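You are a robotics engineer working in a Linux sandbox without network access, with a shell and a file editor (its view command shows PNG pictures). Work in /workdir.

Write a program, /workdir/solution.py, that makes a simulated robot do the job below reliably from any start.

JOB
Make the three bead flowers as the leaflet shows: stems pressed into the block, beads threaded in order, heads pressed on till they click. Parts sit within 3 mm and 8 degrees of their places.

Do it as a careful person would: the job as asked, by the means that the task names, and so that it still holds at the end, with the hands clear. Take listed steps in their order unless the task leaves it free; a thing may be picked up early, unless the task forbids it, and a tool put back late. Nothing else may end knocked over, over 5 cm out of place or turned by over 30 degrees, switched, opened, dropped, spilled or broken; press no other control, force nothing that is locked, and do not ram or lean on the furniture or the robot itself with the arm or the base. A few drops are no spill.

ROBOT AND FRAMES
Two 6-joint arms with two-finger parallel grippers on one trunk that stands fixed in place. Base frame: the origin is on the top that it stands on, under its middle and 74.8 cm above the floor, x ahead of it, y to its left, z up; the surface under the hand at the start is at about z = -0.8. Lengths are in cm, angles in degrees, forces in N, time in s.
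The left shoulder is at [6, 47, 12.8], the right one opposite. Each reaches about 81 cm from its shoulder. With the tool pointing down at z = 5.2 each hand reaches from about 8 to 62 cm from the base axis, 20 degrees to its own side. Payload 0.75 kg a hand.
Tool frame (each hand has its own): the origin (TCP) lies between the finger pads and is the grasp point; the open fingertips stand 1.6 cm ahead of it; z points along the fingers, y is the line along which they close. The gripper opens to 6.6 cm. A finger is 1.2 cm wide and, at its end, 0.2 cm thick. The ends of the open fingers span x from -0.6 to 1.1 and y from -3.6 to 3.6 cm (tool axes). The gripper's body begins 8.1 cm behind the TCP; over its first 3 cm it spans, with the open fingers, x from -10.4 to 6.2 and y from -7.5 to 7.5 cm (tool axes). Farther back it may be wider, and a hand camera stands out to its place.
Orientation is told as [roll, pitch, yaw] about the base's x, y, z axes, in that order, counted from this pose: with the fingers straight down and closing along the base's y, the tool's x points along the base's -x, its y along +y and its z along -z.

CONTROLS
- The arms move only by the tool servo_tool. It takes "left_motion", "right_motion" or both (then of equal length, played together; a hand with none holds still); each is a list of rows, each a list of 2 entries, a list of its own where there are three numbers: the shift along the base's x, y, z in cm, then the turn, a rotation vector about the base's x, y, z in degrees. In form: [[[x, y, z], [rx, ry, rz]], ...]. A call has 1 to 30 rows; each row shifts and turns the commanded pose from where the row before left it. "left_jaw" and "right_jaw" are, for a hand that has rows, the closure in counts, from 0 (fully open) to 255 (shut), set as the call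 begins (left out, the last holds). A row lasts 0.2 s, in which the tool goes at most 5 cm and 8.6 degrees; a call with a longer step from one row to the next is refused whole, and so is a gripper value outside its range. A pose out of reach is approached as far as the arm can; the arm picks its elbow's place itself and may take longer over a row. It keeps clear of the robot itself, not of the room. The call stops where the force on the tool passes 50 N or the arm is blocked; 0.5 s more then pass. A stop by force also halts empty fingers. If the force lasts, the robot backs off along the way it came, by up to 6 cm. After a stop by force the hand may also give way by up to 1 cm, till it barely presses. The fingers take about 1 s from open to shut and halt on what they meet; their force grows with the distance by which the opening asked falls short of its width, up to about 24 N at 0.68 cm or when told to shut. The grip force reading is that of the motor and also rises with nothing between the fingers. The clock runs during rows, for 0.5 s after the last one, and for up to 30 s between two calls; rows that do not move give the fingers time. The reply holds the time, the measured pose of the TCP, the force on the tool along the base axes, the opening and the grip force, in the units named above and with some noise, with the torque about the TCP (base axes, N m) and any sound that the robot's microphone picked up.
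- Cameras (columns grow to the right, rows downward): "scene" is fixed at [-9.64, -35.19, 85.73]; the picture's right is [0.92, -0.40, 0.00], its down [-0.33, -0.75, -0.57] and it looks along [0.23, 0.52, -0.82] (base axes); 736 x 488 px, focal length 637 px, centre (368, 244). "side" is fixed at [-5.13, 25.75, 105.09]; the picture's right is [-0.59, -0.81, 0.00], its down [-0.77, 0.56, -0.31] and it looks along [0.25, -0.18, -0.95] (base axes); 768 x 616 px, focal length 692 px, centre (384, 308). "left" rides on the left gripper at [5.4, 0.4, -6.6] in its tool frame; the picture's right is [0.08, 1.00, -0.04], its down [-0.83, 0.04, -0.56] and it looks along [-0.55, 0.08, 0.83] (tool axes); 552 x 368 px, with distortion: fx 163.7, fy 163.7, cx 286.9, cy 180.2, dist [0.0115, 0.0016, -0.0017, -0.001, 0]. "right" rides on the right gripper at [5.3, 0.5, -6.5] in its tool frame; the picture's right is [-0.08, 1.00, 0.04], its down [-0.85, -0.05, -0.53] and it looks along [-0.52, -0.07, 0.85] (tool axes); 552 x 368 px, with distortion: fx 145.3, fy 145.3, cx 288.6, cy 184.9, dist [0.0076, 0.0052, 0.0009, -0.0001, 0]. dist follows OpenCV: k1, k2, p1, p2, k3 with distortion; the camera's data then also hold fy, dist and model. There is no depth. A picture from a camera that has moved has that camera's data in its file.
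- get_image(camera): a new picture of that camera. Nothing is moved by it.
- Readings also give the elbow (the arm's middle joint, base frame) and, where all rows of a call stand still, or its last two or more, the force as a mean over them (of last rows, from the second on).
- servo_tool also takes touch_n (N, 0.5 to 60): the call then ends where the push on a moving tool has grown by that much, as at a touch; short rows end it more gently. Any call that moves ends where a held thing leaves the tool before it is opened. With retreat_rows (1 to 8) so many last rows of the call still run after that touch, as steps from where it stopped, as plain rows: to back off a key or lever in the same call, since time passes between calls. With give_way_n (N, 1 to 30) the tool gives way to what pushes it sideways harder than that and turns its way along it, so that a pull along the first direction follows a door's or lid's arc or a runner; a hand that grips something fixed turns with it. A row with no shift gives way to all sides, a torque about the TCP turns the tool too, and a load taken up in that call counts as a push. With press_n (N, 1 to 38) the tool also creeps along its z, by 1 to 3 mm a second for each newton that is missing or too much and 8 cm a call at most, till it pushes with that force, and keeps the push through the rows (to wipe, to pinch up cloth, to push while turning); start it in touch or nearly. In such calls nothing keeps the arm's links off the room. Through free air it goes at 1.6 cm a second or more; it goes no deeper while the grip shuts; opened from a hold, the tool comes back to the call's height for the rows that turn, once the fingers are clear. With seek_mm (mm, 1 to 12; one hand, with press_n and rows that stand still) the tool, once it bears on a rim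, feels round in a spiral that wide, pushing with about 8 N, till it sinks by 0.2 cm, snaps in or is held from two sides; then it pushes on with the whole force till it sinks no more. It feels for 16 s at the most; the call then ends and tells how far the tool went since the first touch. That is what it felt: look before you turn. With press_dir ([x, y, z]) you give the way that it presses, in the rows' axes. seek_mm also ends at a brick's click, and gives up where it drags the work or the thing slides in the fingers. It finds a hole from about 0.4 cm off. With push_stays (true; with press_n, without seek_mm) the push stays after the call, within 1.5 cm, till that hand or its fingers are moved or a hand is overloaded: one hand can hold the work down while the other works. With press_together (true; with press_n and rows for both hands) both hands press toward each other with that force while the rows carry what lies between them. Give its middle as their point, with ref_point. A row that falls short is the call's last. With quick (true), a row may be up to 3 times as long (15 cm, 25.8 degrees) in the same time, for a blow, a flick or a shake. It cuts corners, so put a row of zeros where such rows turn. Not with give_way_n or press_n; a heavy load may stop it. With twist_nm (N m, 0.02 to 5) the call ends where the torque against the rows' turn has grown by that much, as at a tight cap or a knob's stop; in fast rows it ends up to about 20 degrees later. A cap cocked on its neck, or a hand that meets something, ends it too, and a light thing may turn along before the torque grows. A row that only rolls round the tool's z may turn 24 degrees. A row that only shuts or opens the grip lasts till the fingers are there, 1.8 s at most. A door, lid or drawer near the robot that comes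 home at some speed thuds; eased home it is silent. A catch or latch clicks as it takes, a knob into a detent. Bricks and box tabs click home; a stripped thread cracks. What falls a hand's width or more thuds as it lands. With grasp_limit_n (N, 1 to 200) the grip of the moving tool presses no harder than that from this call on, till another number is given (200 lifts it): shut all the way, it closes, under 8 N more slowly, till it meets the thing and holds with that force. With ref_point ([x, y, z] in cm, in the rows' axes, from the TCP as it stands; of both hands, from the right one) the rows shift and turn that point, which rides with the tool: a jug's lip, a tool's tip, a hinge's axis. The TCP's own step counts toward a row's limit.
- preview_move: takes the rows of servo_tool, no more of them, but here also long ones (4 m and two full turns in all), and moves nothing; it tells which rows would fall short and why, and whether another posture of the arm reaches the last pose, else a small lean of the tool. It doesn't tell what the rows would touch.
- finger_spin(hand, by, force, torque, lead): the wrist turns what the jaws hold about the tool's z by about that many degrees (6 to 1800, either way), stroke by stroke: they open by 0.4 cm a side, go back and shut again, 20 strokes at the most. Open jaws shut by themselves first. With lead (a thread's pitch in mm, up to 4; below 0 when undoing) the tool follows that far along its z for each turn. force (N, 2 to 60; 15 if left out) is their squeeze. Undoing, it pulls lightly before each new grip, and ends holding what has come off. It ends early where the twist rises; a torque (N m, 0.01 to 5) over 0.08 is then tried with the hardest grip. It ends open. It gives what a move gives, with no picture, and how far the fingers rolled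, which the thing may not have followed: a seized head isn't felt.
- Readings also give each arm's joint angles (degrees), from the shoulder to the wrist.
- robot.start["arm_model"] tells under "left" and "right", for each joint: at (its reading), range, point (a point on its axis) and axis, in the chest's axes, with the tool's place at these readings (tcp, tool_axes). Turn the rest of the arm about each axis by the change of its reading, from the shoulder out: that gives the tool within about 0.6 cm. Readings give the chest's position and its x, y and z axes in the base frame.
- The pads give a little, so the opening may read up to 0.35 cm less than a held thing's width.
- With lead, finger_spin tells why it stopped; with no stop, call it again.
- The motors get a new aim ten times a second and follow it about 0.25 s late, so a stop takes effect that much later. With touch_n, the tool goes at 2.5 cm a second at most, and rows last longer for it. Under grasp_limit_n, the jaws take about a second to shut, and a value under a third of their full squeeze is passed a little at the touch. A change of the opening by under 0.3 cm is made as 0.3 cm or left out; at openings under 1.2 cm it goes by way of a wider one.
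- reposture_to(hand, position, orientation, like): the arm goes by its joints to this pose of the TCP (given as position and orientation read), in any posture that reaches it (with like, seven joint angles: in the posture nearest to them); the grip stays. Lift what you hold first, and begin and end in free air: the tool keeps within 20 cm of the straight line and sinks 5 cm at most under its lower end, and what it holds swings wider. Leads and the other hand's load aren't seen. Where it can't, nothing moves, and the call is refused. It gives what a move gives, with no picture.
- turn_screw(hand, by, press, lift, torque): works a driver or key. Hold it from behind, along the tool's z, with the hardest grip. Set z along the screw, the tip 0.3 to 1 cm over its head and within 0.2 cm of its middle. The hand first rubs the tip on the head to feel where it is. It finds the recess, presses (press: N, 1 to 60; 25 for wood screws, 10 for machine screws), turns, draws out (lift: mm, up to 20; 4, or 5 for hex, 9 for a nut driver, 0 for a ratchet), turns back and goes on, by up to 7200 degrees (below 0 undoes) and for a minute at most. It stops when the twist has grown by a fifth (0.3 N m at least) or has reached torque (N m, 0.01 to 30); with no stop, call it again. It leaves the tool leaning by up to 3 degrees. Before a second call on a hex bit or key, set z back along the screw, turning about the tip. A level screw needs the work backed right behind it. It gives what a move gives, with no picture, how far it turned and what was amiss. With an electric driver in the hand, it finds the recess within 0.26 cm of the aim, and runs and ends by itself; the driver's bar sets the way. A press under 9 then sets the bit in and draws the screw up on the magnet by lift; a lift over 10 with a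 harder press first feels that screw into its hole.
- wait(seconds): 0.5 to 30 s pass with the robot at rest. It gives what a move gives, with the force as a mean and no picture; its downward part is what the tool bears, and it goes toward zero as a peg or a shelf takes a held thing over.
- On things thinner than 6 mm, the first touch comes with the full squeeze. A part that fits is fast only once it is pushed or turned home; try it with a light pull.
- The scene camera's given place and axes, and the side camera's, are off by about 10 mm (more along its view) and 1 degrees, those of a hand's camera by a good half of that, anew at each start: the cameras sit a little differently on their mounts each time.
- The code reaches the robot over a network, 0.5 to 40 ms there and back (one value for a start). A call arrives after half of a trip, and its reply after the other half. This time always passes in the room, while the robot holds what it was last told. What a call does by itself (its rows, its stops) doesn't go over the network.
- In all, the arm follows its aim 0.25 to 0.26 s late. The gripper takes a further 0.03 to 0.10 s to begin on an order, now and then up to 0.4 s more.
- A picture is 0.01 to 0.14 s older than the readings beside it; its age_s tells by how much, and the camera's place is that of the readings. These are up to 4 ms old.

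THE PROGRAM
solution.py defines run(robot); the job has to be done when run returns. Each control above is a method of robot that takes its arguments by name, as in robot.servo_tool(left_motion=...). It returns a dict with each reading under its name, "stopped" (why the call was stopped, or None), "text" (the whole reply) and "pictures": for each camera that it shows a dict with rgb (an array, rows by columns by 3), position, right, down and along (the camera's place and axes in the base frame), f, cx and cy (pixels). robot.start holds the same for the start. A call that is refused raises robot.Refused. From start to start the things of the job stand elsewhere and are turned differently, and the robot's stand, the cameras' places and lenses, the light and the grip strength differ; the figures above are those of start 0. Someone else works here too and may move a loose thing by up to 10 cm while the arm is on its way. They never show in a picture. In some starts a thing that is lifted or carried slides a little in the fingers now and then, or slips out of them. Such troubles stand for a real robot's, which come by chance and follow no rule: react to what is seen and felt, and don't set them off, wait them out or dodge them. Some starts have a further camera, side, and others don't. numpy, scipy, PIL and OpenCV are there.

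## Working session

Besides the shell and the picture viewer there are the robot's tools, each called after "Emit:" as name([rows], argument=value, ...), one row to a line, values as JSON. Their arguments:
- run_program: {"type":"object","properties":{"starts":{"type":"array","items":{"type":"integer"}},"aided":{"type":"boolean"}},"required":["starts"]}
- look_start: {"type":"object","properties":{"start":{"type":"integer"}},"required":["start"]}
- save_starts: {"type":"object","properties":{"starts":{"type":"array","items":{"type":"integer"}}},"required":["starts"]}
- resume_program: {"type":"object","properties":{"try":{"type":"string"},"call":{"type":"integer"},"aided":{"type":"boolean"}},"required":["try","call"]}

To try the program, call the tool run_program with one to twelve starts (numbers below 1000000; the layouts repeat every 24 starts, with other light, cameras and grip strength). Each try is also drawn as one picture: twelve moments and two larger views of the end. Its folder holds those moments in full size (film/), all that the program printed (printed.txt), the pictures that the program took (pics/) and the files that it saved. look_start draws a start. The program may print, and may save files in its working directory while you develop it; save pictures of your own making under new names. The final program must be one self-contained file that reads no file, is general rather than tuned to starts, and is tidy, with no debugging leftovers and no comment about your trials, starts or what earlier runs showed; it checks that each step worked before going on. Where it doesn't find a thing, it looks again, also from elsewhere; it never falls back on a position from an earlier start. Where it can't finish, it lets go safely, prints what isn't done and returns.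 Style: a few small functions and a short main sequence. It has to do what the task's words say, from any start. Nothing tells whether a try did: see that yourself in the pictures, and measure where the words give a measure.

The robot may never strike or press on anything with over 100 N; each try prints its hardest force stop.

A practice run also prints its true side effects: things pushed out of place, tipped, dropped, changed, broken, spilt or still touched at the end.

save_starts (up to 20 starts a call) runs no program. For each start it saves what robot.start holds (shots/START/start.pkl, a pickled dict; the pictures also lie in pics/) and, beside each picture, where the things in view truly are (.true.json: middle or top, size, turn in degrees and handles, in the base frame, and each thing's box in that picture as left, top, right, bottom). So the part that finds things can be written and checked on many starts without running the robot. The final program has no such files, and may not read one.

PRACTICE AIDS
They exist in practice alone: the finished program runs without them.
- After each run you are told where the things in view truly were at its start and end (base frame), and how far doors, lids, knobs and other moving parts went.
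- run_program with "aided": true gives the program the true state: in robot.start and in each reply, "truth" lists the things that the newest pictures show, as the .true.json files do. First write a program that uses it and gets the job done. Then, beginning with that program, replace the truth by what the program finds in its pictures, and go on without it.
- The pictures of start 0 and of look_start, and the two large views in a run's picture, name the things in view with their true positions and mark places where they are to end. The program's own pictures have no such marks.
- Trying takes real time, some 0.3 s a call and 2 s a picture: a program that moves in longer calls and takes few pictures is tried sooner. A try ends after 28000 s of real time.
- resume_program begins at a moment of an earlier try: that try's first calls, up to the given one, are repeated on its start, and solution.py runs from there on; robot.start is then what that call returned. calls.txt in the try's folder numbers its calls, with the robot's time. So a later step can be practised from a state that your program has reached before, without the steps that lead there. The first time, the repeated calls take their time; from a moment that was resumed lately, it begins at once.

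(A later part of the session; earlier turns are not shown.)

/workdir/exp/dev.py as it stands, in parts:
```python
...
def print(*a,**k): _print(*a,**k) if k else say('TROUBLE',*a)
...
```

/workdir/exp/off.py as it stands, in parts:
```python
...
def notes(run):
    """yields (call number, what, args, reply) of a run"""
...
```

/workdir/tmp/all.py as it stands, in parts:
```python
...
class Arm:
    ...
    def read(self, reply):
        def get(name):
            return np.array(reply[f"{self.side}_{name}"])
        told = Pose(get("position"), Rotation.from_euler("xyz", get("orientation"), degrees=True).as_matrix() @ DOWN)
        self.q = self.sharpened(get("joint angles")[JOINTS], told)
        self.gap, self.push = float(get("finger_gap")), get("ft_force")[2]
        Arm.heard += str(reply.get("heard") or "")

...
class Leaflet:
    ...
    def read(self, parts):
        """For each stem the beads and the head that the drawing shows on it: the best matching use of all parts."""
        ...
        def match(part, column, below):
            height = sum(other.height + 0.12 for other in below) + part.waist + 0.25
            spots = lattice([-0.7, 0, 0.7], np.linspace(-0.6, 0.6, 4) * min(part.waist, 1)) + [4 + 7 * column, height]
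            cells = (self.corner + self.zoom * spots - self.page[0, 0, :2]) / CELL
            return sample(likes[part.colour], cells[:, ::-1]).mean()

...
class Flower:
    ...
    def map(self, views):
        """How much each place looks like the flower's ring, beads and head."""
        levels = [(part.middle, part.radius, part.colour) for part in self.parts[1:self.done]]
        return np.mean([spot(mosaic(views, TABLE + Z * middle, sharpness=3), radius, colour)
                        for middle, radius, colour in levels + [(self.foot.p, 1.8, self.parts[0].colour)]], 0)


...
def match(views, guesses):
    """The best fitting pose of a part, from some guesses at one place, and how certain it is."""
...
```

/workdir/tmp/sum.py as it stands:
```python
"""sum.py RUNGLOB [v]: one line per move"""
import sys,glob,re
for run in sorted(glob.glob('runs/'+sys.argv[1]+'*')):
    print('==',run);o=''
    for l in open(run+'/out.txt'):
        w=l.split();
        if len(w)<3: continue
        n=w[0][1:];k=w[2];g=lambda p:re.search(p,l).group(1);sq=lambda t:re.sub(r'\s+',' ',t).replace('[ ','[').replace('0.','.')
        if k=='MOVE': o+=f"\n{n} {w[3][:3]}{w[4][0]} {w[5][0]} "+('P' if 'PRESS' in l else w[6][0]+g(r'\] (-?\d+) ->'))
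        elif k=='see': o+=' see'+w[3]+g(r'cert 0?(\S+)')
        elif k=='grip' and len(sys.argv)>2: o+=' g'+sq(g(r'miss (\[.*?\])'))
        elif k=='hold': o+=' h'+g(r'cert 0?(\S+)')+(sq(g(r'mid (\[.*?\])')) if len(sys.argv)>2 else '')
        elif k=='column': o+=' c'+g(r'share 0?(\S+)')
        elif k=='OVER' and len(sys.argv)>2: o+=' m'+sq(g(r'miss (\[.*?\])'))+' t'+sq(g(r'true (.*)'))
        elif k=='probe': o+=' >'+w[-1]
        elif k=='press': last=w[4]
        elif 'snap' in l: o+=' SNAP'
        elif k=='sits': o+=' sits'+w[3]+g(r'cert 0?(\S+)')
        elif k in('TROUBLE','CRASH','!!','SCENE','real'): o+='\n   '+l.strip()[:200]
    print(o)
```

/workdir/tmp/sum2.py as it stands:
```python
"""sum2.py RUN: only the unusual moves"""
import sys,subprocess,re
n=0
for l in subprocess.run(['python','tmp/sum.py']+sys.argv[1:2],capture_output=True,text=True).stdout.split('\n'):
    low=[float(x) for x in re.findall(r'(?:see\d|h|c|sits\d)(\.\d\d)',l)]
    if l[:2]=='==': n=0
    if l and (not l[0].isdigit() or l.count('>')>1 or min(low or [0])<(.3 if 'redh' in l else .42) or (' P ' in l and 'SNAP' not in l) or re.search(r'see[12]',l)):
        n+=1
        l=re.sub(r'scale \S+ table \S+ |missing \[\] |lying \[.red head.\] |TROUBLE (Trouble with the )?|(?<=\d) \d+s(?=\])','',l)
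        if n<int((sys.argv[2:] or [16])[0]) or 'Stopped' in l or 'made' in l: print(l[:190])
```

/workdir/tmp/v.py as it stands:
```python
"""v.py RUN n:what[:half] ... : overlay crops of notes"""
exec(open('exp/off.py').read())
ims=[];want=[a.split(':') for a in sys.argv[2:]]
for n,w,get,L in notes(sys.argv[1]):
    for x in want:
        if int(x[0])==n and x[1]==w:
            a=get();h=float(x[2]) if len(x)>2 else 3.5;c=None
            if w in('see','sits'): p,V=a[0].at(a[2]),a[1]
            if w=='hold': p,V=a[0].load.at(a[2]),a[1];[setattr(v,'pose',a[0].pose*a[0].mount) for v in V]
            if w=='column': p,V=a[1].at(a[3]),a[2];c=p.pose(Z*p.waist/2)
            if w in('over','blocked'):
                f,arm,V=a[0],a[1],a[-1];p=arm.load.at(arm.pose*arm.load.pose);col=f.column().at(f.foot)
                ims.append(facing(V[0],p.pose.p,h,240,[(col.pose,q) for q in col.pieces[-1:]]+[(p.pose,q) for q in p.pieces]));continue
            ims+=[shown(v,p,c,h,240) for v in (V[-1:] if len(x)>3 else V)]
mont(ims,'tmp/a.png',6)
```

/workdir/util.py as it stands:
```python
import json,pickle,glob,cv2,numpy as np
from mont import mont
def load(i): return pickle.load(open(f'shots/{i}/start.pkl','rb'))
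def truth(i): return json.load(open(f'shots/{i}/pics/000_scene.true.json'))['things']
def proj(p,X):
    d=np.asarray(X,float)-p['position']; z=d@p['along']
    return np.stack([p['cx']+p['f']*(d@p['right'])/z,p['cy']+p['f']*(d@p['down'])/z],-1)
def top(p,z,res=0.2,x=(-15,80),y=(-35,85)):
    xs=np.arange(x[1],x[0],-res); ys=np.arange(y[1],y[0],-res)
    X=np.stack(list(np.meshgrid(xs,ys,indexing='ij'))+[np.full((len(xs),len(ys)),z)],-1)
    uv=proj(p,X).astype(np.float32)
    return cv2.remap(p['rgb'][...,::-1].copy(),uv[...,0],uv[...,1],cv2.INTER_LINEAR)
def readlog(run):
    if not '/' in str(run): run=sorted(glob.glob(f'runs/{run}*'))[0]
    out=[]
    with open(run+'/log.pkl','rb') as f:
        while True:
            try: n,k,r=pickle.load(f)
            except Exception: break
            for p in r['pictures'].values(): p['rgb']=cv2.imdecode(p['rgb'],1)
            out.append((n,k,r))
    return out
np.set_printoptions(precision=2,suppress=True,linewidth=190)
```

```bash
cd /workdir && cat src/b_view.py src/d_parts.py
```

```text
# ---------------------------------------------------------------- pictures

CHROMA_AXES = unit(np.array([[1, -1, 0], [1, 1, -2]])).T.astype(np.float32)
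FINGER_GREY = np.array([1.09, 1.0, 0.93])
EDGE_BIAS = 0.5   # pixels by which blur may make all outlines look wider or narrower
# Hue, usual saturation and hue tolerance in log-chroma space.
COLOURS = {"green": (146, 0.42, 45), "teal": (-151, 0.45, 35), "blue": (-112, 0.45, 35), "purple": (-55, 0.38, 38),
           "pink": (-4, 0.24, 45), "red": (37, 0.9, 38), "orange": (63, 0.7, 35), "yellow": (85, 0.85, 28),
           "olive": (122, 0.38, 48), "brown": (50, 0.45, 40), "wood": (65, 0.4, 60)}


class View:
    """A hand camera's picture and the place that it was taken from."""

    def __init__(self, picture, arm):
        self.rgb, self.arm, self.gap = picture["rgb"], arm, arm.gap
        self.size = np.array(self.rgb.shape[1::-1])
        self.focal = np.array([picture["f"], picture.get("fy", picture["f"])])
        self.middle = np.array([picture["cx"], picture["cy"]]) - 0.5
        self.dist = np.array(picture.get("dist", np.zeros(5)))
        self.q = arm.sharpened(arm.q, camera_pose(picture) * arm.told_mount.inv)
        self.follow_arm()

    def follow_arm(self):
        """Applies the arm's calibration to the camera's place and colours, and masks the fingers."""
        self.tool = self.arm.tool(self.q + self.arm.offsets)
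        self.pose = self.tool * self.arm.mount
        self.colours = self.balanced(self.rgb)
        self.hidden = np.zeros(self.rgb.shape[:2], np.uint8)
        for piece in finger_pieces(self.gap):
            self.hide(self.tool(piece))

    def balanced(self, rgb):
        return np.minimum(rgb * self.arm.balance, 255).astype(np.float32)

    def hide(self, points):
        """Masks a convex thing."""
        points = points[(points - self.pose.p) @ self.pose.axis > 0.2]
        if len(points):
            pixels = self.project(points).astype(np.float32)
            cv2.fillConvexPoly(self.hidden, np.round(8 * cv2.convexHull(pixels)).astype(np.int32), 1, shift=3)

    def hide_load(self):
        if self.arm.load:
            self.hide(self.tool(self.arm.load.pose(self.arm.load.points)))

    def in_hand(self):
        """The view as if it had ridden along with the hand since, like the part that the hand holds."""
        view = copy.copy(self)
        view.pose = self.arm.pose * self.arm.mount
        return view

    def project(self, points):
        local = (np.asarray(points) - self.pose.p) @ self.pose.R
        xy = local[..., :2] / np.maximum(local[..., 2:], 0.2)
        k1, k2, p1, p2 = self.dist[:4]
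        x, y = np.clip(xy[..., 0], -3, 3), np.clip(xy[..., 1], -3, 3)
        r2 = np.minimum(x * x + y * y, 1.1 * np.sum((self.size / 2 / self.focal) ** 2))
        skew = np.stack([2 * p1 * x * y + p2 * (r2 + 2 * x * x), p1 * (r2 + 2 * y * y) + 2 * p2 * x * y], -1)
        return (xy * (1 + k1 * r2 + k2 * r2 * r2)[..., None] + skew) * self.focal + self.middle

    def local_rays(self, pixels):
        matrix = np.r_[np.c_[np.diag(self.focal), self.middle], [Z]]
        xy = cv2.undistortPoints(np.array(pixels, float).reshape(-1, 1, 2), matrix, self.dist)[:, 0]
        return unit(np.c_[xy, np.ones(len(xy))])

    def shows(self, pixels):
        return sample(self.hidden, pixels, outside=1) == 0

    def zoom(self, points):
        """Pixels for each cm at these points."""
        return self.focal[0] / norm(points - self.pose.p)


def look(arm):
    """Takes a picture once the hand has come to rest."""
    time.sleep(0.4)
    return View(arm.robot.get_image(camera=arm.side)["pictures"][arm.side], arm)


def finger_pieces(gap):
    """Convex pieces of both fingers in the tool frame."""
    sections = [(1.6, -0.2, 0.9, 0.2), (-1.5, -0.9, 1.6, 1.4), (-3.6, -2.0, 2.2, 2.6), (-6.8, -2.4, 2.2, 2.6)]
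    return [np.array([[x, side * (gap / 2 + y), z] for z, *xs, thick in pair for x in xs for y in (0, thick)])
            for side in (-1, 1) for pair in zip(sections, sections[1:])]


def sample(image, pixels, outside=0):
    """Interpolated image values at an array of pixel positions."""
    shape = pixels.shape[:-1]
    where = pixels.astype(np.float32).reshape(-1, shape[-1] if shape else 1, 2)
    values = cv2.remap(image, where, None, cv2.INTER_LINEAR, borderValue=outside)
    return values.reshape(shape + image.shape[2:])


def logs(rgb):
    return np.log(rgb + 8)


def likeness(rgb, colour):
    """How well pixels match a colour: 0 is not at all, 1 is fully."""
    chroma = logs(rgb) @ CHROMA_AXES
    if colour == "white":
        return np.clip(1.4 - norm(chroma) / 0.16, 0, 1)
    hue, saturation, tolerance = COLOURS[colour]
    along, across = np.moveaxis(chroma @ turn(Z * hue)[:2, :2].astype(np.float32), -1, 0)
    off = np.degrees(np.arctan2(across, along)) / tolerance
    return np.clip(along / saturation, 0, 1.2) * np.clip(1 - off**2, 0, 1)


# ---------------------------------------------------------------- fitting outlines

@dataclass
class Piece:
    """A convex piece of a thing. A mark lies on the other pieces and faces one way; a hole is a colourless mark."""
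    points: np.ndarray
    colour: str = None
    faces: np.ndarray = None


def trace(view, pieces):
    """For each visible (pose, piece): its index, points along its outline, their pixels and outward normals.

    Later pieces hide earlier ones, and pieces of one colour merge.
    """
    loops = []
    for index, (pose, piece) in enumerate(pieces):
        if piece.faces is None or angle(pose.R @ piece.faces, view.pose.p - pose(piece.points[0])) < 72:
            pixels = view.project(pose(piece.points))
            loop = cv2.convexHull(pixels.astype(np.float32), returnPoints=False)[:, 0]
            steps = np.diff(pixels[np.r_[loop, loop[0]]], axis=0)
            loops.append((index, pose, piece, loop, pixels[loop], norm(steps), unit(steps)[:, ::-1] * [1, -1]))
    for index, pose, piece, loop, _, lengths, normals in loops:
        way = np.r_[0, np.cumsum(lengths + lengths.mean())]
        spots = np.linspace(0, way[-1], int(np.clip(lengths.sum() / 2, 14, 160)), endpoint=False)
        points = np.stack([np.interp(spots, way, column) for column in piece.points[np.r_[loop, loop[0]]].T], 1)
        pixels = view.project(pose(points))
        normals = normals[np.minimum(np.searchsorted(way, spots, "right"), len(loop)) - 1]
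        seen = view.shows(pixels + 1.5 * normals)
        for other, _, cover, _, corners, _, sides in loops:
            merged = other < index and piece.faces is None and piece.colour == cover.colour
            if cover.faces is None and (other > index or merged):
                seen &= np.max((pixels + normals) @ sides.T - np.sum(corners * sides, 1), 1) > 0
        if seen.sum() >= 3:
            yield index, points[seen], pixels[seen], normals[seen]


def edges(view, pixels, normals, colour, reach):
    """For each normal the way to the likeliest edge of a piece, its strength and how well its colour fits (0 to 1)."""
    steps = np.arange(-round(2 * reach) - 6, round(2 * reach) + 7) / 2
    lines = pixels[:, None] + normals[:, None] * steps[:, None]
    beside = normals[:, None, ::-1] * [0.8, -0.8]
    profile = np.mean([sample(view.rgb, lines + k * beside) for k in (-1, 0, 1)], 0, np.float32)
    slope = ndimage.gaussian_filter1d(profile, 1.3, axis=1, order=1)
    steep = np.hypot(slope.mean(2), 1.5 * norm(slope @ CHROMA_AXES))
    profile = ndimage.uniform_filter1d(profile, 3, axis=1)
    change = np.roll(logs(profile), -3, 1) - np.roll(logs(profile), 3, 1)
    fits, contrast = np.maximum(change.mean(2), 0), 0
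    if colour:
        like = likeness(view.balanced(profile), colour)
        inside, outside = np.maximum(np.roll(like, 3, 1), np.roll(like, 6, 1)), np.roll(like, -3, 1)
        contrast = np.hypot(change.mean(2), norm(change @ CHROMA_AXES))
        fits = np.maximum(inside - outside, 0) + inside * contrast * (1.5 if colour == "white" else 0.7)
        contrast = contrast * (outside < inside + 0.1)
    peak = (steep >= np.roll(steep, 1, 1)) & (steep > np.roll(steep, -1, 1)) & (abs(steps) <= reach) & view.shows(lines)
    strength, fits = np.tanh(2.5 * fits + 0.6 * contrast) * peak, np.minimum(5 * fits, 1) * peak
    rows, best = np.arange(len(pixels)), np.argmax(strength * np.exp(-(steps / reach) ** 2), 1)
    a, b, c = steep[rows, best - 1], steep[rows, best], steep[rows, best + 1]
    ways = steps[best] + np.clip(0.25 * (a - c) / np.minimum(a - 2 * b + c, -1e-6), -0.3, 0.3)
    return ways, strength[rows, best], fits[rows, best]


def fit(views, model, spread, reach=0.5):
    """Fits outlines to the edges in some views.

    model(x) lists (pose, piece) pairs for the unknowns x, which are expected within spread of zero.
    Returns x and, for each piece, how many of its outline's points lie on an edge and how many are in sight.
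    """
    spread = np.array(spread, float)
    x = np.zeros(len(spread))
    counts = np.zeros((2, len(model(x))))
    for shrink in (1, 1, 0.7, 0.45, 0.25, 0.1, 0.1):
        pieces, nudged, rows = model(x), [model(x + nudge) for nudge in np.diag(0.01 * spread)], []
        for view in views:
            for index, points, pixels, normals in trace(view, pieces):
                span = np.clip(shrink * reach * view.zoom(pieces[index][0](points.mean(0))), 1.5, 40)
                moved = view.project([other[index][0](points) for other in nudged])
                rows.append((100 * np.sum((moved - pixels) * normals, 2).T,
                             *edges(view, pixels, normals, pieces[index][1].colour, span),
                             np.full(len(points), span), np.full(len(points), index)))
        if not rows:
            return x, 0 * counts
        slopes, misses, strengths, fits, reaches, owners = map(np.concatenate, zip(*rows))
        slopes = np.c_[slopes, np.full(len(slopes), EDGE_BIAS)]
        step, weights = np.zeros(len(x) + 1), strengths / reaches
        for _ in range(4):
            step = np.linalg.lstsq(np.r_[slopes * weights[:, None], np.eye(len(step))],
                                   np.r_[misses * weights, -x / spread, 0], rcond=None)[0]
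            weights = strengths / reaches / np.sqrt(1 + (4 * (misses - slopes @ step) / reaches) ** 2)
        x = x + step[:-1] * spread
        hits = (abs(misses - slopes @ step) < 1.1) * fits
        counts = np.array([np.bincount(owners, w, counts.shape[1]) for w in (hits, None)], float)
    return x, counts


def lathe(profile, count=24):
    """Points of a solid of revolution with the given (radius, height) profile."""
    return np.concatenate([radius * circle(count) + height * Z for radius, height in profile])


# ---------------------------------------------------------------- the kit

STEMS = {"yellow": (9.07, 3), "green": (13.7, 5), "orange": (12.55, 4)}   # length, and beads that fit on it
BEADS = {"green": ("round", 3), "purple": ("cube", 2), "teal": ("barrel", 1), "pink": ("round", 2),
         "orange": ("disc", 2), "yellow": ("barrel", 1), "white": ("round", 1)}
BLOCK, RING_SPACING, STEM_DEPTH, HEAD_DEPTH = np.array([22, 8, 3.2]), 7.0, 2.2, 1.2


@dataclass(eq=False)
class Part:
    """A part of the kit. Its frame lies in the middle of its foot, with z up along its hole."""
    sort: str
    colour: str
    pieces: list
    waist: float            # height at which it is gripped
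    leans: tuple = (0,)     # leans at which it can rest, the usual one first
    sides: int = 0          # faces or petals; 0 for a round part
    pose: Pose = None       # None while its place is unknown

    def __post_init__(self):
        self.points = np.concatenate([piece.points for piece in self.pieces])
        self.radius, self.height = norm(flat(self.points)).max(), self.points[:, 2].max()

    def __str__(self):
        return f"{self.colour} {self.sort}"

    @property
    def middle(self):
        return self.pose(self.waist * Z)

    @property
    def base(self):
        """The place on the ground under its middle."""
        return flat(self.middle) + Z * self.pose(self.points)[:, 2].min()

    @property
    def upright(self):
        return angle(self.pose.axis, Z) < 20

    @property
    def solid(self):
        half = np.array([self.radius, self.radius, self.height / 2])
        return Solid(self.pose * Pose(half * Z), half, self.radius)

    def laid(self, place, rotation):
        """The part as it touches the ground with its middle over a place."""
        return self.at(Pose(place - flat(rotation[:, 2]) * self.waist - Z * np.min(self.points @ rotation[2]), rotation))

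    def resting(self, place, leans):
        """The ways in which the part can rest at a place with some leans."""
        yaws = np.arange(0, 360, 15 if self.sort == "stem" else 45)
        spins = np.arange(3) * 120 / self.sides if self.sides else [0]
        return [self.laid(place, turn(Z * yaw) @ turn(Y * lean) @ turn(Z * 180 / (self.sides or 0.5)))
                for lean in leans for yaw in (yaws if lean % 180 else spins)]

    def at(self, pose):
        return replace(self, pose=pose)

    def scaled(self, scale):
        pieces = [replace(piece, points=scale * piece.points) for piece in self.pieces]
        return replace(self, pieces=pieces, waist=scale * self.waist)


def bead(colour, form):
    radius, end, half, *leans = {"round": (1.2, 0.62, 1.03, 47, 76), "disc": (1.5, 1.4, 0.57),
                                 "barrel": (0.98, 0.74, 1.3, 83), "cube": (1.38, 1.38, 1.0, 90)}[form]
    profile = [(np.sqrt(radius**2 - (radius**2 - end**2) * t * t), half * (1 + t)) for t in np.linspace(-1, 1, 7)]
    sides = 4 if form == "cube" else 0
    holes = [Piece(lathe([(0.43, half + way * half)], 16), None, way * Z) for way in (1, -1)]
    return Part("bead", colour, [Piece(lathe(profile, sides or 24), colour)] + holes, half, (0, *leans), sides)


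def blossom(colour, petals, spread, width, low, high):
    plate = [lathe([(width, low), (width, high)], 16) + spread * way for way in circle(petals)]
    plate.append(lathe([(spread, low), (spread, high)]))
    eye = lathe([(0.78, high), (0.73, high + 0.28), (0.4, high + 0.43), (0, high + 0.48)])
    pieces = on_socket([Piece(points, colour) for points in plate] + [Piece(eye, "yellow", Z)])
    return Part("head", colour, pieces, (low + high) / 2, (0, 49, 90, 180), petals)


def rod(colour, radius, low, high):
    return Piece(lathe([(radius - 0.1, low), (radius, low + 0.4), (radius, high - 0.1), (radius - 0.05, high)], 16), colour)


def on_socket(pieces):
    return [Piece(lathe([(0.98, 0), (0.92, 1.45)]), "green"), *pieces, Piece(lathe([(0.98, 0)]), "green", -Z)]


def kit():
    cup = lathe([(0.9, 1.45), (1.25, 1.7), (1.53, 2.2), (1.65, 3), (1.56, 3.75), (1.38, 4.62)])
    parts = [Part("stem", colour, [rod(colour.replace("green", "olive"), 0.28, 0, length)], length - 2, (90, 72))
             for colour, (length, _) in STEMS.items()]
    parts += [Part("head", "red", on_socket([Piece(cup, "red")]), 3.0, (78, 0, 180)),
              blossom("blue", 5, 1.3, 0.97, 1.45, 2.4), blossom("white", 9, 1.77, 0.51, 1.4, 2.25)]
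    return parts + [bead(colour, form) for colour, (form, count) in BEADS.items() for _ in range(count)]


def ring(colour, scale):
    """A coloured ring on the block and the hole in it."""
    return [Piece(1.8 * scale * circle(32), colour, Z), Piece(0.41 * scale * circle(16), None, Z)]


def nudged(pose, x, pivot):
    """A pose shifted by x[:3] and turned by x[3:] about a point of its own."""
    return Pose(pose(pivot) + x[:3], turn(x[3:6]) @ pose.R) * Pose(-pivot)


def share(counts):
    """The share of some outlines that lies on edges."""
    return counts[0].sum() / (counts[1].sum() + 8)


def measure(views, part, reach, spread):
    """The pose of a part that lies within reach of where it is thought to be, and how well its pieces show there.

    spread tells by how much it may be shifted along x, y, z and tipped about x, y.
    """
    def model(x):
        return list(itertools.product([nudged(part.pose, x, part.waist * Z)], part.pieces))
    x, counts = fit(views, model, [*spread, 15 if part.sides or not part.upright else 0.01], reach)
    return nudged(part.pose, x, part.waist * Z), counts


def certainty(part, counts):
    """How well a part shows: the mean share of its outlines of each colour, and of its holes, that lies on edges.

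    Holes that are out of sight count as a faint match.
    """
    colours = np.array([piece.colour or "" for piece in part.pieces])
    groups = [counts[:, colours == colour] for colour in set(colours) if colour]
    shares = [share(group) for group in groups if group[1].sum() > 0.08 * counts[1].sum()] or [0]
    hits, points = counts[:, colours == ""].sum(1)
    return np.mean(shares + [(hits + 6) / (points + 20)] * ("" in colours))


def surest(found):
    return max(found, key=lambda item: item[1])


def locate(views, part, reach, rise=0.3):
    """The pose of a part that may be off by reach and rise, and how certain it is. A standing stem has its end in a hole."""
    lean = 0.5 if part.upright else 2
    if part.sort == "stem" and part.upright:
        part, lean = replace(part, pieces=[rod(part.pieces[0].colour, part.radius, 4.2, part.height)]), 1.5
    pose, counts = measure(views, part, reach, [reach, reach, rise, lean, lean])
    return pose, certainty(part, counts)
```

```bash
cd /workdir && export OMP_NUM_THREADS=1 OPENBLAS_NUM_THREADS=1 && python3 tmp/v.py 035_start143 891:see:4 905:hold:4.5 911:over:4.5 921:hold:4.5 937:hold:4.5 943:over:4.5 2>&1 | tail
```

```text
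(no output)
```

View /workdir/tmp/a.png

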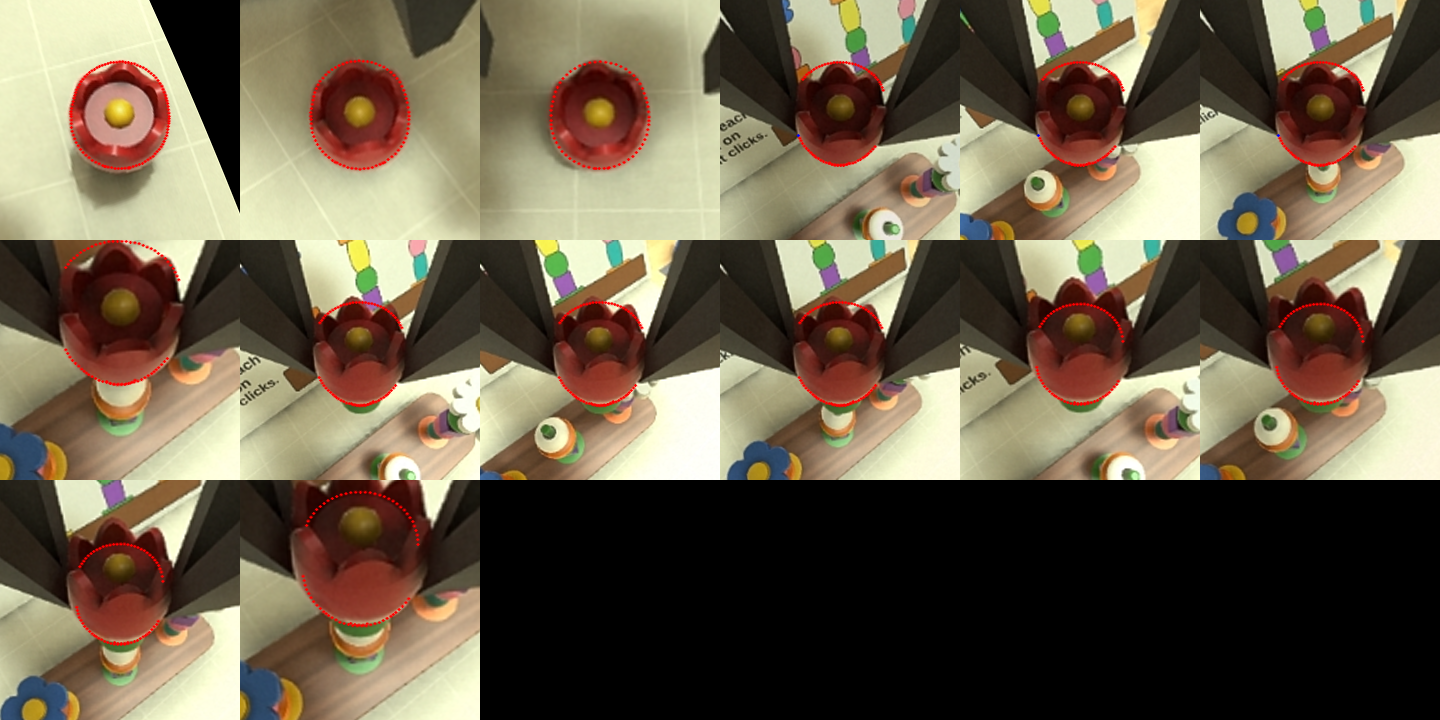

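```bash
cd /workdir && cat > tmp/tul.py <<'E'
import glob,re,sys
who=sys.argv[1] if len(sys.argv)>1 else 'red head'
for r in sorted(glob.glob('runs/0[2-9]*')):
    if int(r[5:8])<int(sys.argv[2] if len(sys.argv)>2 else 29): continue
    try: L=open(r+'/out.txt').read().split('\n')
    except: continue
    on=False;s=''
    for l in L:
        if 'MOVE' in l:
            on=who in l and 'mount' in l
            if on: s+=' | %s t%s'%(re.match(r'\[(\d+)',l)[1],l.split()[-1])
        elif on:
            if ' hold' in l: s+=' h%s'%re.search(r'cert (\S+)',l)[1][1:]+('A' if 'ALT' in l else '')
            if 'probe' in l: s+=' >'+l.split()[-1]
            if 'snap' in l: s+=' SNAP'
            if 'thud' in l: s+=' THUD'
            if 'TROUBLE' in l: s+=' TR'
    if s: print(r[5:],s)
E
python3 tmp/tul.py
```

```text
029_start86  | 862 t0 h.53 >-0.95/2 SNAP TR
029_start88  | 748 t-1 h.57 >-1.19/3 SNAP TR
029_start89  | 797 t0 h.56 >-1.16/1 SNAP TR
030_start108  | 1132 t-1 h.70 >-1.01/1 SNAP TR
030_start109  | 834 t-1 h.39 >-1.09/1 SNAP TR
030_start111  | 921 t1 h.55 >-0.84/-0 SNAP TR
030_start90  | 1243 t0 h.65 >-0.56/8 h.67 >-0.87/0 SNAP TR
030_start91  | 839 t0 h.43 >-1.01/-1 SNAP TR
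030_start92  | 903 t10 h.74 >-1.03/1 SNAP TR
030_start93  | 938 t0 h.57 >-0.77/-2 SNAP TR
031_start100  | 867 t0 h.31 >-0.91/4 SNAP TR
031_start101  | 887 t-1 TR
031_start102  | 1150 t-1 h.58 >-1.00/2 SNAP TR
031_start103  | 1209 t10 h.72 >-0.85/1 SNAP TR
031_start104  | 915 t0 h.61 >-1.03/0 SNAP TR
031_start106  | 965 t1 h.57 >-0.93/2 SNAP TR
031_start107  | 1179 t-1 h.63 >-1.05/1 SNAP TR
031_start96  | 1039 t-1 h.67 >-0.70/1
031_start97  | 930 t9 h.70 >-0.96/0 SNAP TR
031_start98  | 1124 t10 h.74 >-1.00/-0 SNAP TR
033_start121  | 1110 t1 h.29 >-0.93/-0 SNAP
033_start123  | 1349 t0 h.63 >-0.86/0 SNAP
033_start125  | 1367 t0 h.57 >-1.00/1
034_start126  | 1198 t0 h.54 >-0.98/0 SNAP TR
034_start127  | 935 t10 h.66 >-0.93/-0 SNAP TR
034_start128  | 1006 t0 h.59 >-1.03/0 SNAP TR
034_start129  | 918 t-1 h.55 >-1.02/-0
034_start130  | 919 t1 h.52 >-0.87/0 SNAP TR
034_start131  | 929 t0 h.58 >-0.99/-1 SNAP TR
034_start132  | 981 t0 h.44 >-0.91/-1 SNAP TR
034_start133  | 864 t0 h.60 >-1.05/-1 SNAP TR
034_start134  | 932 t-1 h.67 >-0.97/2 SNAP TR
034_start135  | 889 t0 h.53 >-0.93/1
034_start136  | 954 t-1 h.65 >-1.01/0
034_start137  | 1080 t0 h.35 >-0.98/-0 SNAP TR
035_start138  | 898 t-1 h.66 >-0.81/-0 SNAP TR
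035_start139  | 891 t0 h.49 >-0.99/1 SNAP TR
035_start140  | 950 t10 h.73 >-0.80/2 SNAP TR
035_start141  | 895 t0 h.33 >-0.95/-0
035_start142  | 942 t0 h.34 >-0.92/2 SNAP TR
035_start143  | 884 t0 h.34 >-0.09/9 h.37 >-0.03/8 h.61A >-1.10/2 THUD THUD
035_start144  | 945 t1 h.72 >-0.97/0 SNAP TR
035_start145  | 925 t0 h.63 >-1.05/-1 SNAP TR
035_start146  | 914 t10 h.68 >-0.85/1 SNAP TR
035_start147  | 1014 t-1 h.31 >-0.96/0 SNAP TR
035_start148  | 927 t0 h.33 >-0.90/1 SNAP TR
035_start149  | 876 t-1 h.34 >-0.93/-1 SNAP TR
```

```bash
cd /workdir && cat src/g_plan.py
```

```text
# ---------------------------------------------------------------- free space

# Balls (x, y, z, radius) that cover the links, the hand and one finger.
UPPER_ARM_BALLS = np.array([[0, 0, 18, 3], [0, 0, 24, 3], [0, 0, 30, 4.5], [6, -2.5, 30, 3.5], [6, 2.5, 30, 3.5]])
FOREARM_BALLS = lattice([0], [0], np.arange(4, 30, 3.6), [3.5])
HAND_BALLS = np.r_[lattice([-1.9, 0.8], np.linspace(-5.7, 5.7, 5), [-8.6], [2.4]), lattice([0], [0], [-13, -16.5, -20], [4]),
                   [[6, 0.4, -7.4, 1.7], [4.5, 0, -10.5, 1.8], [-8.7, 0, -11.5, 3.7], [-5, 0, -14, 2.8]]]
FINGER_BALLS = np.array([[0.3 + side * spread, y, z, radius] for side in (-1, 1) for spread, y, z, radius in
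                         [(0.3, 0.1, 1.3, 0.3), (0.4, 0.3, 0.3, 0.45), (0.6, 0.6, -1.2, 0.75),
                          (1.1, 1.2, -3.2, 1.5), (1.4, 1.3, -5.5, 1.7)]])
LEAST_ROOM = -0.4   # the balls are that much larger than what they cover


def post(place, radius, half_height, lean=0.0):
    return Solid(Pose(place, turn(Y * lean)), np.array([radius, radius, half_height]), radius)


def robot_solids(arms):
    """The trunk and the arms' bases."""
    solids = [post(0 * Z, 5.5, 4), post(0 * Z, 4.2, 10), post(8 * Z, 3, 60, -19)]
    for foot in (flat(arm.shoulder) for arm in arms):
        solids += [Solid(Pose(foot - 6 * X), np.array([16.5, 10.5, 1])), post(foot, 8.5, 8.5), post(foot, 6.7, 19)]
    return solids


def balls(arm, q, gap, load=None):
    """Middles and radii of balls that cover an arm and the part that it holds."""
    upper, fore, _, tool = arm.links(q)
    finger = FINGER_BALLS + [0, gap / 2, 0, 0]
    groups = [(upper, UPPER_ARM_BALLS), (fore, FOREARM_BALLS), (tool, np.r_[HAND_BALLS, finger, finger * [1, -1, 1, 1]])]
    if load:
        heights = np.arange(min(load.radius, load.height / 2), load.height, 1.5)
        groups.append((tool * load.pose, lattice([0], [0], heights, [load.radius])))
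    return np.concatenate([frame(group[:, :3]) for frame, group in groups]), np.concatenate([g[:, 3] for _, g in groups])


def stacked(solids):
    """Many solids as one, whose distance has a row for each."""
    p, rotations, half, rounding = map(np.array, zip(*[(s.pose.p, s.pose.R, s.half, s.rounding) for s in solids]))
    return Solid(Pose(p[:, None], rotations), half[:, None], rounding[:, None])


class Room:
    """The free space round all things but one part."""

    def __init__(self, scene, arms, part=None, extra=()):
        fixed = robot_solids(arms) + scene.stands + scene.leaflet.sheets + scene.walls
        self.solids = stacked([*fixed, *scene.solids(but=part), *extra])
        self.clutter, self.table = stacked(scene.clutter + scene.walls), scene.table

    def clearance(self, arm, q, gap, load=None, height=-2):
        """How far an arm stays from all things, and from a height over the table."""
        middles, radii = balls(arm, q, gap, load)
        return min(np.min(self.solids.distance(middles) - radii), np.min(middles[:, 2] - radii) - self.table - height)

    def crowds(self, arm, pose):
        return self.clearance(arm, arm.joints_for(pose), FULL_GAP, arm.load) < 2

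    def allows(self, arm, poses):
        """Whether the tool can go straight through some poses with room to spare."""
        least = min(self.clearance(arm, arm.goal, arm.gap, arm.load) - 0.3, 1)
        path = [q for a, b in zip(poses, poses[1:]) for q in arm.postures(a, b, 2)][:-1]
        return all(q is not None and self.clearance(arm, q, arm.gap, arm.load) > least for q in path)

    def cost(self, arm, pose, rise, gap):
        """How awkward it is to come straight down onto a pose; infinite if it can't be done."""
        postures = []
        for height in np.linspace(0, rise, 3):
            postures.append(arm.joints_for(pose + height * Z, 6))
            if postures[-1] is None:
                return np.inf
        middles, radii = balls(arm, postures[0], gap)
        lows = middles[:, 2] - radii - self.table
        room = min(lows[radii > 1].min() + 0.3, *(self.clearance(arm, q, gap) for q in postures))
        if room < LEAST_ROOM:
            return np.inf
        clutter = np.min(self.clutter.distance(middles[lows < 3]) - radii[lows < 3], initial=0.5)
        _, _, elbow, roll, _, spin = postures[-1]
        strain = (max(65 - elbow, 0) / 20) ** 2 + (max(elbow - 150, 0) / 15) ** 2 + (roll / 45) ** 2 + (spin / 150) ** 2
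        own_base = np.min((norm(flat(middles - arm.shoulder)) - radii)[lows < 15], initial=12.5)
        return strain + 1.5 / np.clip(room, 0.05, 2) + 60 * max(-room, 0) + 3 * (0.5 - clutter) + 12.5 - own_base

    def route(self, arm, goal, gap):
        """Postures by which an arm gets to a goal: the shortest way that leaves room."""
        def room(a, b):
            count = int(np.sum(abs(a - b) * [1, 1, 0.8, 0.3, 0.5, 0.2]) / 2) + 2
            return min(self.clearance(arm, q, gap, arm.load, 2) for q in np.linspace(a, b, count))

        def ways_out(q):
            lifts = [arm.joints_for(arm.tool(q) + height * Z) for height in (4, 8, 13, 18)]
            ways = [[q]] + [[q, lift] for lift in lifts if lift is not None]
            ways += [way + [np.array([q[0], 2, 78, 0, 100, q[5]])] for way in ways]
            return [(min(map(room, way, way[1:] or way)), way) for way in ways]

        starts, ends = ways_out(arm.goal), ways_out(goal)
        wanted = min(2, starts[0][0] - 0.1, ends[0][0] - 0.1)
        routes = [(min(a, b), out[-1], back[-1], out + back[::-1]) for a, out in starts for b, back in ends]
        best = (-np.inf, None)
        for most, a, b, route in sorted(routes, key=lambda item: np.sum(5 + norm(np.diff(item[3], axis=0)[:, :3]))):
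            if best[0] < min(most, wanted):
                best = max(best, (min(most, room(a, b)), route[1:]), key=lambda item: item[0])
        if best[0] < min(wanted, 0):
            raise Failed(f"no free way for the {arm.side} arm")
        return best[1]


# ---------------------------------------------------------------- planning grasps

PAD = np.array([0.3, 0, FINGERTIP])   # the middle between the fingers' ends
HOVER = 6.0                           # height from which a part is approached
EASY, HARD = 6.0, 25.0                # costs above which one detour, and a second one, are considered
MOUNT_TILTS = {"stem": (-56, 35), "bead": (-56, 56), "head": (-35, 35)}   # at which the hand can see and push


@dataclass
class Move:
    """An arm carries a part from the tool pose grasp to the tool pose target; held is its pose in the tool's frame."""
    cost: float = np.inf
    arm: Arm = None
    held: Pose = None
    grasp: Pose = None
    target: Pose = None
    mounts: bool = False


def cheapest(moves):
    return min(moves, key=lambda move: move.cost, default=Move())


def opening(part, held):
    return min(2 * abs(held(part.points)[:, 1]).max() + 1.7, FULL_GAP)


def grasp_pose(part, yaw, tilt):
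    """The fingers reach a little beyond the part's middle. They touch the ground only for a lying stem."""
    tool = tool_pose(part.middle, yaw, tilt)
    spare = (part.middle - part.base)[2] - (-0.25 if part.sort == "stem" else 0.35) - 0.5 * abs(tool.R[2, 0])
    return tool * Pose(Z * min(0.45 if part.sort == "bead" else 0.75, spare / -tool.axis[2]) - PAD)


def grasps(part):
    """Lists of tool poses that hold a part alike."""
    tilts = range(-30, 41, 10) if part.upright else [-45, *range(-40, 41, 10), 45, 50]
    if abs(part.pose.axis[2]) > 0.9:
        yaws = heading(part.pose.R[:, 0]) + (45 + 90 * np.arange(4) if part.sides == 4 else
                                             90 + np.arange(0, 360, 180 / (part.sides or 12)))
        return [[grasp_pose(part, yaw, tilt) for yaw in yaws] for tilt in tilts]
    yaws = heading(part.pose.axis) + np.arange(0, 360, 180 if part.sort != "bead" else 90 if part.sides else 45)
    return [[grasp_pose(part, yaw, tilt)] for yaw in yaws for tilt in tilts]


def aligned(tool, held, goal):
    """The tool pose, turned as little as can be, that puts a held part's foot and axis onto those of a goal."""
    rotation = swing((tool * held).axis, goal.axis) @ tool.R
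    return Pose(goal.p - rotation @ held.p, rotation)


class Planner:
    """Finds the next move for one part. It shuns the tool poses of moves that failed."""

    def __init__(self, scene, arms, part, failed=(), extra=()):
        self.scene, self.arms, self.part, self.flower = scene, arms, part, scene.flower_of(part)
        self.room, self.due = Room(scene, arms, part, extra), part is scene.to_do[0]
        self.shunned = [pose for move in failed for pose in (move.grasp, move.target) if pose]
        self.held = [Move(0, arm, arm.load.pose, arm.pose) for arm in arms if arm.load]

    def cost(self, arm, pose, rise, gap, usual_tilt):
        repeats = sum(norm(pose.p - other.p) < 3 and norm(turn_between(pose.R, other.R)) < 35 for other in self.shunned)
        return self.room.cost(arm, pose, rise, gap) + (angle(pose.axis, -Z) / usual_tilt) ** 2 + 4 * repeats

    def holds(self, part):
        """Each arm's cheapest grasp for each way to hold a part. Only a head has a right way up."""
        ends = [part] if part.upright or part.sort == "head" else [part, part.at(part.pose * Pose(Z * part.height, DOWN))]
        moves = []
        for end in ends:
            for arm, poses in itertools.product(self.arms, grasps(end)):
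                gap = opening(end, poses[0].inv * end.pose)
                moves.append(cheapest(Move(self.cost(arm, pose, HOVER, gap, 18), arm, pose.inv * end.pose, pose) for pose in poses))
        return sorted(moves, key=lambda move: move.cost)

    def first_holds(self):
        """The holds of the part where it is. In a tight corner it may be taken askew, so that the fingers turn it."""
        part, holds = self.part, self.holds(self.part)
        for yaw in (20, -20, 35, -35) if holds[0].cost > HARD else ():
            turned = part.at(nudged(part.pose, np.r_[0, 0, 0, Z * yaw], Z * part.waist))
            holds += [replace(hold, cost=hold.cost + abs(yaw) / 2) for hold in self.holds(turned)]
        return holds

    def carry(self, holds, goals, rise=HOVER):
        """The cheapest way to bring the part to one of some poses."""
        best = Move()
        for hold in holds:
            gap = opening(self.part, hold.held)
            for target in (goal * hold.held.inv for goal in goals if hold.cost < best.cost):
                cost = hold.cost + self.cost(hold.arm, target, rise, gap, 25)
                best = cheapest([best, replace(hold, cost=cost, target=target)])
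        return best

    def stand(self, holds, place, rise=HOVER):
        return self.carry(holds, [Pose(place, turn(Z * yaw)) for yaw in np.arange(0.0, 360, 20)], rise)

    def mount(self, holds):
        flower, (least, most) = self.flower, MOUNT_TILTS[self.part.sort]
        holds = [hold for hold in holds if least < heading(-hold.held.axis[[2, 0]]) < most]
        return replace(self.stand(holds, flower.foot(Z * (flower.mouth - flower.depth)), flower.depth + 4), mounts=True)

    def press(self):
        """The cheapest way to set shut fingertips on top of the flower."""
        top = max((part.pose(Z * part.height) for part in self.flower.parts[:self.flower.done]), key=Z.dot) + 0.4 * Z
        tools = [tool_pose(top, yaw, tilt) * Pose(-PAD) for yaw, tilt in lattice(range(0, 360, 20), [-15, 0, 10, 20])]
        return cheapest(Move(self.cost(arm, tool, 4, 0, 10), arm, target=tool) for arm in self.arms for tool in tools)

    def spots(self, start):
        """Free places on the table that the arms nearest to a start and to the flower reach well."""
        places = lattice(np.arange(8, 50, 1.5), np.arange(-18, 50, 1.5), [self.scene.table + 1])
        free = np.minimum(self.room.solids.distance(places).min(0), self.room.clutter.distance(places).min(0) + 1)
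        score = np.minimum(free, 7) - 0.02 * norm(places - start) - 100 * (free < self.part.radius + 1.5)
        for end in (start, self.flower.foot.p):
            arm = min(self.arms, key=lambda arm: norm(arm.shoulder - end))
            score -= 0.6 * np.maximum(abs(norm(flat(places - arm.shoulder)) - 39) - 11, 0)
        for _ in range(4):
            place = places[np.argmax(score)]
            if score.max() > -50:
                yield place - Z
            score[norm(places - place) < 7] = -100

    def with_outlook(self, move, part, best):
        """The better of the best move so far and one that leaves the part lying so, with the cost of going on from there."""
        if move.cost >= best.cost:
            return best
        holds = self.holds(part)
        if not self.due:
            then = holds[0]
        elif part.upright or part.sort == "stem":
            then = self.mount(holds)
        else:
            then = self.stand(holds, self.scene.ground(part.middle))
        return cheapest([best, replace(move, cost=move.cost + then.cost)])

    def fetch(self):
        """Mounts the part if that is due and easy; else stands it on a better spot, or first lays it another way round."""
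        holds = self.held or self.first_holds()
        part, stands = self.part.at(self.part.pose or holds[0].grasp * holds[0].held), self.part.sort != "stem"
        best = self.mount(holds) if not stands or (self.due and part.upright and not self.held) else Move()
        spots = list(self.spots(part.middle)) if best.cost > EASY else []
        moves = [self.stand(holds, spot) for spot in spots if stands]
        direct = cheapest([best, *moves]).cost
        detour = self.turn_over(part, holds, spots) if direct > HARD and not part.upright else Move()
        for move, spot in zip(moves, spots):
            best = self.with_outlook(move, part.at(Pose(spot)), best)
        return detour if detour.cost < direct else best

    def turn_over(self, part, holds, spots):
        """Lays a part down another way round; a head that lies on its face is set on its edge."""
        best, ways = Move(), [(holds, part.pose.R)]
        if part.pose.axis[2] < -0.7:
            ways = [([hold], turn(tip * hold.grasp.R[:, 1]) @ part.pose.R) for hold in holds for tip in (90, -90)]
        for (some, rotation), spot, yaw in itertools.product(ways, spots, np.arange(0.0, 360, 45)):
            laid = part.laid(spot, turn(Z * yaw) @ rotation)
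            best = self.with_outlook(self.carry(some, [laid.pose]), laid, best)
        return best

    def lay_aside(self):
        move = cheapest(self.stand(self.held, spot) for spot in self.spots(self.flower.foot.p))
        if move.cost == np.inf:
            raise Failed(f"no room for the {self.part}")
        return move

    def next_move(self):
        return self.press() if self.due and not self.flower.firm else self.fetch()


def hemmed_in(scene, arms, part):
    """Whether the flowers, once they stand, will be much in the way to a loose part."""
    flowers = [post(flower.foot.p, 2, flower.parts[0].height) for flower in scene.flowers]
    now, later = (Planner(scene, arms, part, extra=extra).holds(part)[0].cost for extra in ([], flowers))
    return later > now + EASY
```

```bash
cd /workdir && sed -i "s/if 'TROUBLE' in l:/if 'TROUBLE' in l and 'are made' not in l:/" tmp/tul.py && for h in 'blue head' 'white head'; do echo $h; python3 tmp/tul.py "$h" 30 > tmp/o.txt; wc -l < tmp/o.txt; grep -E '>.*>|TR|THUD' tmp/o.txt; grep -o ' t-\?[0-9]*' tmp/o.txt | sort | uniq -c | tr '\n' ' '; done; python3 - <<'E'
import glob,re
import numpy as np
for who in('red head','blue head','white head'):
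    R=[]
    for r in sorted(glob.glob('runs/03[0-9]*')):
        try: L=open(r+'/out.txt').read().split('\n')
        except: continue
        on=False
        for l in L:
            if 'MOVE' in l: on=who in l and 'mount' in l;snap=0
            elif on:
                if 'snap' in l: snap=1
                m=re.search(r' in \[(.*?)\] push (\S+) gap (\S+)',l)
                if m: R.append((r[5:],snap,*map(float,m[1].split()),float(m[3])))
    print(who,len(R),'snap',sum(x[1] for x in R),'z snap',np.percentile([x[4] for x in R if x[1]],[0,10,50,90,100]).round(2))
    print('  no snap',[(x[0],x[4],x[5]) for x in R if not x[1]])
E
```

```text
blue head
46
030_start92  | 748 t10 TR | 800 t0 h.93 >-0.90/1 SNAP
030_start94  | 723 t0 h.93 >-0.91/2 SNAP TR TR TR TR TR TR TR TR
031_start119  | 973 t20 TR TR TR TR TR TR
033_start120  | 986 t0 THUD TR | 1081 t-1 h.92 >-0.93/-0 SNAP
033_start122  | 1027 t10 TR TR TR TR TR
034_start126  | 810 t0 TR | 1014 t0 h.94 >-0.90/0 SNAP
034_start137  | 808 t-20 TR | 869 t-20 h.95 >-1.07/-0 SNAP
035_start146  | 776 t10 h.89 >-0.13/5 h.87 >-0.55/1 SNAP
      1  t-1       1  t-10       2  t-20       2  t-30      28  t0      11  t10       5  t20 white head
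46
033_start121  | 913 t10 THUD TR | 1031 t10 h.94 >-0.12/8 h.93 >-0.59/-1 SNAP
033_start122  | 1249 t0 THUD TR | 1319 t0 | 1352 t-1 h.89 >-0.87/1 SNAP
033_start123  | 1187 t10 TR | 1255 t0 | 1289 t0 h.93 >-0.99/-0 SNAP
033_start125  | 1064 t10 THUD TR | 1215 t0 h.82 >-0.86/1
035_start138  | 776 t20 TR | 837 t20 h.63 >-0.85/0 SNAP
035_start140  | 846 t20 h.87 >-0.07/5 h.87 >-0.79/1
      1  t-1       2  t-10       2  t-20      27  t0       1  t1      10  t10      10  t20 red head 43 snap 36 z snap [-0.61 -0.3  -0.24  0.11  0.13]
  no snap [('031_start96', 0.01, 3.2), ('033_start125', 0.17, 3.29), ('034_start129', -0.48, 3.42), ('034_start135', 0.02, 3.27), ('034_start136', -1.11, 3.12), ('035_start141', -0.09, 3.35), ('035_start143', -3.2, 2.42)]
blue head 44 snap 37 z snap [-0.28 -0.2  -0.14  0.    0.14]
  no snap [('030_start95', 0.07, 4.2), ('031_start96', 0.0, 4.3), ('034_start129', 0.03, 4.68), ('034_start131', 0.02, 4.36), ('034_start135', 0.04, 4.33), ('034_start136', 0.06, 4.67), ('035_start141', -0.01, 4.43)]
white head 46 snap 41 z snap [-0.45 -0.03  0.08  0.24  0.34]
  no snap [('033_start125', 0.19, 4.51), ('034_start129', 0.15, 4.61), ('034_start135', 0.25, 4.37), ('034_start136', 0.08, 4.62), ('035_start140', 0.27, 4.36)]
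```

```bash
cd /workdir && export OMP_NUM_THREADS=1 OPENBLAS_NUM_THREADS=1 && cat > tmp/tu2.py <<'E'
"""collect tulip holds into a pickle for quick tests"""
exec(open('exp/off.py').read())
out=[]
for r in sorted(glob.glob('runs/03[01345]*')):
    for n,w,get,L in notes(r):
        if w=='move':
            a=get();cur=str(a[1]);mounts=a[2].mounts
        if w in('hold','see','sits') and cur=='red head':
            a=get()
            for v in a[1]: v.colours=None
            out.append((r[5:],n,w,mounts,a))
pickle.dump(out,open('tmp/tulips.pkl','wb'));print(len(out))
E
time python3 tmp/tu2.py; ls -la tmp/tulips.pkl
```

```text
215
-rw-r--r-- 1 agent agent 436129344 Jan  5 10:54 tmp/tulips.pkl
real	0m16.193s
user	0m13.013s
sys	0m2.904s
```

```bash
cd /workdir && for s in 138 139 140 141 142 144 145 146 147 148 149; do python3 tmp/sum2.py 035_start$s 14 | cut -c1-170; echo "   snaps $(grep -c 'snap' runs/035_start$s/out.txt)"; done
```

```text
== runs/035_start138
   [52] SCENE [0, 0, 0]
776 whih r m20 see3.12
   [784] white head: the white head is no longer where it was
   [837] SCENE [5, 6, 5]
   [935] The three flowers are made.
   [937] real time 1195.35 cpu 82.99
   snaps 6
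== runs/035_start139
   [52] SCENE [0, 0, 0]
495 greb l m-10 see3.86 h.59 c.70 >-0.24/6 h.66 c.64 >-2.03/1 sits3.83
   [927] The three flowers are made.
   [929] real time 1261.17 cpu 72.79
   snaps 6
== runs/035_start140
   [52] SCENE [0, 0, 0]
271 orab l m0 see3.77 h.68 c.89 >0.26/8 h.72 c.85 >0.13/6 h.68 c.89 >-1.72/1 sits3.86
846 whih r m20 see3.81 h.87 c.69 >-0.07/5 h.87 c.67 >-0.79/1
   [987] The three flowers are made.
   [989] real time 1314.76 cpu 69.72
   snaps 6
== runs/035_start141
   [52] SCENE [0, 0, 0]
52 yels l m0 see3.77 h.94 c.96 >-0.06/8 h.92 c.96 >-1.89/1
275 orab l m10 see3.70 h.70 c.88 >-0.10/7 h.71 c.92 >-1.90/1 sits3.89
   [953] The three flowers are made.
   [955] real time 1212.86 cpu 68.13
   snaps 6
== runs/035_start142
   [52] SCENE [0, 0, 0]
   [423]    !! ["left hand out of reach, approached as far as the arm can: row 1 (row 1: the arm would meet the robot's body; short by 0.5 cm and 0.0 degrees)"]
   [423] teal bead: the robot is in its own way
   [475] SCENE lying [] [4, 1, 1]
   [979] The three flowers are made.
   [981] real time 1226.42 cpu 73.65
   snaps 6
== runs/035_start144
   [52] SCENE [0, 0, 0]
222 greb l m10 see3.79 h.70 c.88 >-0.06/5 h.70 c.89 >-1.74/-1 sits3.82
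455 purb r m-20 see3.05
   [464] purple bead: the purple bead is no longer where it was
   [516] SCENE [4, 1, 3]
   [980] The three flowers are made.
   [982] real time 1303.64 cpu 101.76
   snaps 6
== runs/035_start145
   [52] SCENE [0, 0, 0]
52 yels l m0 see3.77 h.94 c.85 >-0.11/5 h.95 c.85 >-1.87/-0
179 gres l m0 see3.85 h.92 c.96 >-0.03/9 h.89 c.96 >-1.52/-0
   [961] The three flowers are made.
   [963] real time 1169.96 cpu 69.71
   snaps 6
== runs/035_start146
   [52] SCENE [0, 0, 0]
776 bluh l m10 see3.92 h.89 c.83 >-0.13/5 h.87 c.88 >-0.55/1 SNAP
   [954] The three flowers are made.
   [956] real time 1283.88 cpu 81.79
   snaps 6
== runs/035_start147
   [52] SCENE [0, 0, 0]
163 gres l m-10 see3.71 h.90 c.85 >-0.67/8 h.88 c.85 >-0.72/7 h.93 c.86 >-0.73/6 h.90 c.85 >-1.98/1
   [327]    !! ["left hand out of reach, approached as far as the arm can: row 1 (row 1: the arm would meet the robot's body; short by 0.5 cm and 0.0 degrees)"]
   [327] orange bead: the robot is in its own way
   [378] SCENE [2, 1, 1]
   [390]    !! ["left hand out of reach, approached as far as the arm can: row 1 (row 1: the arm would meet the robot's body; short by 0.4 cm and 0.0 degrees)"]
   [390] orange bead: the robot is in its own way
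   [442] SCENE [2, 1, 1]
442 orab l m-10 see2.63 h.53 c.92 >-0.82/9 sits3.89
   [1050] The three flowers are made.
   [1052] real time 1299.88 cpu 84.45
   snaps 6
== runs/035_start148
   [52] SCENE [0, 0, 0]
52 yels l m0 see3.77 h.93 c.73 >-0.23/10 h.92 c.74 >-1.90/-0
739 whib l m0 see3.66 h.77 c.75 >-0.42/6 h.78 c.74 >-1.76/0 sits3.91
   [963] The three flowers are made.
   [965] real time 1291.11 cpu 78.51
   snaps 6
== runs/035_start149
   [52] SCENE [0, 0, 0]
167 gres l m-10 see3.74 h.88 c.95 >-0.26/12 h.89 c.95 >-0.22/10 h.85 c.95 >-1.89/-0
   [912] The three flowers are made.
   [914] real time 1181.64 cpu 64.42
   snaps 6
```

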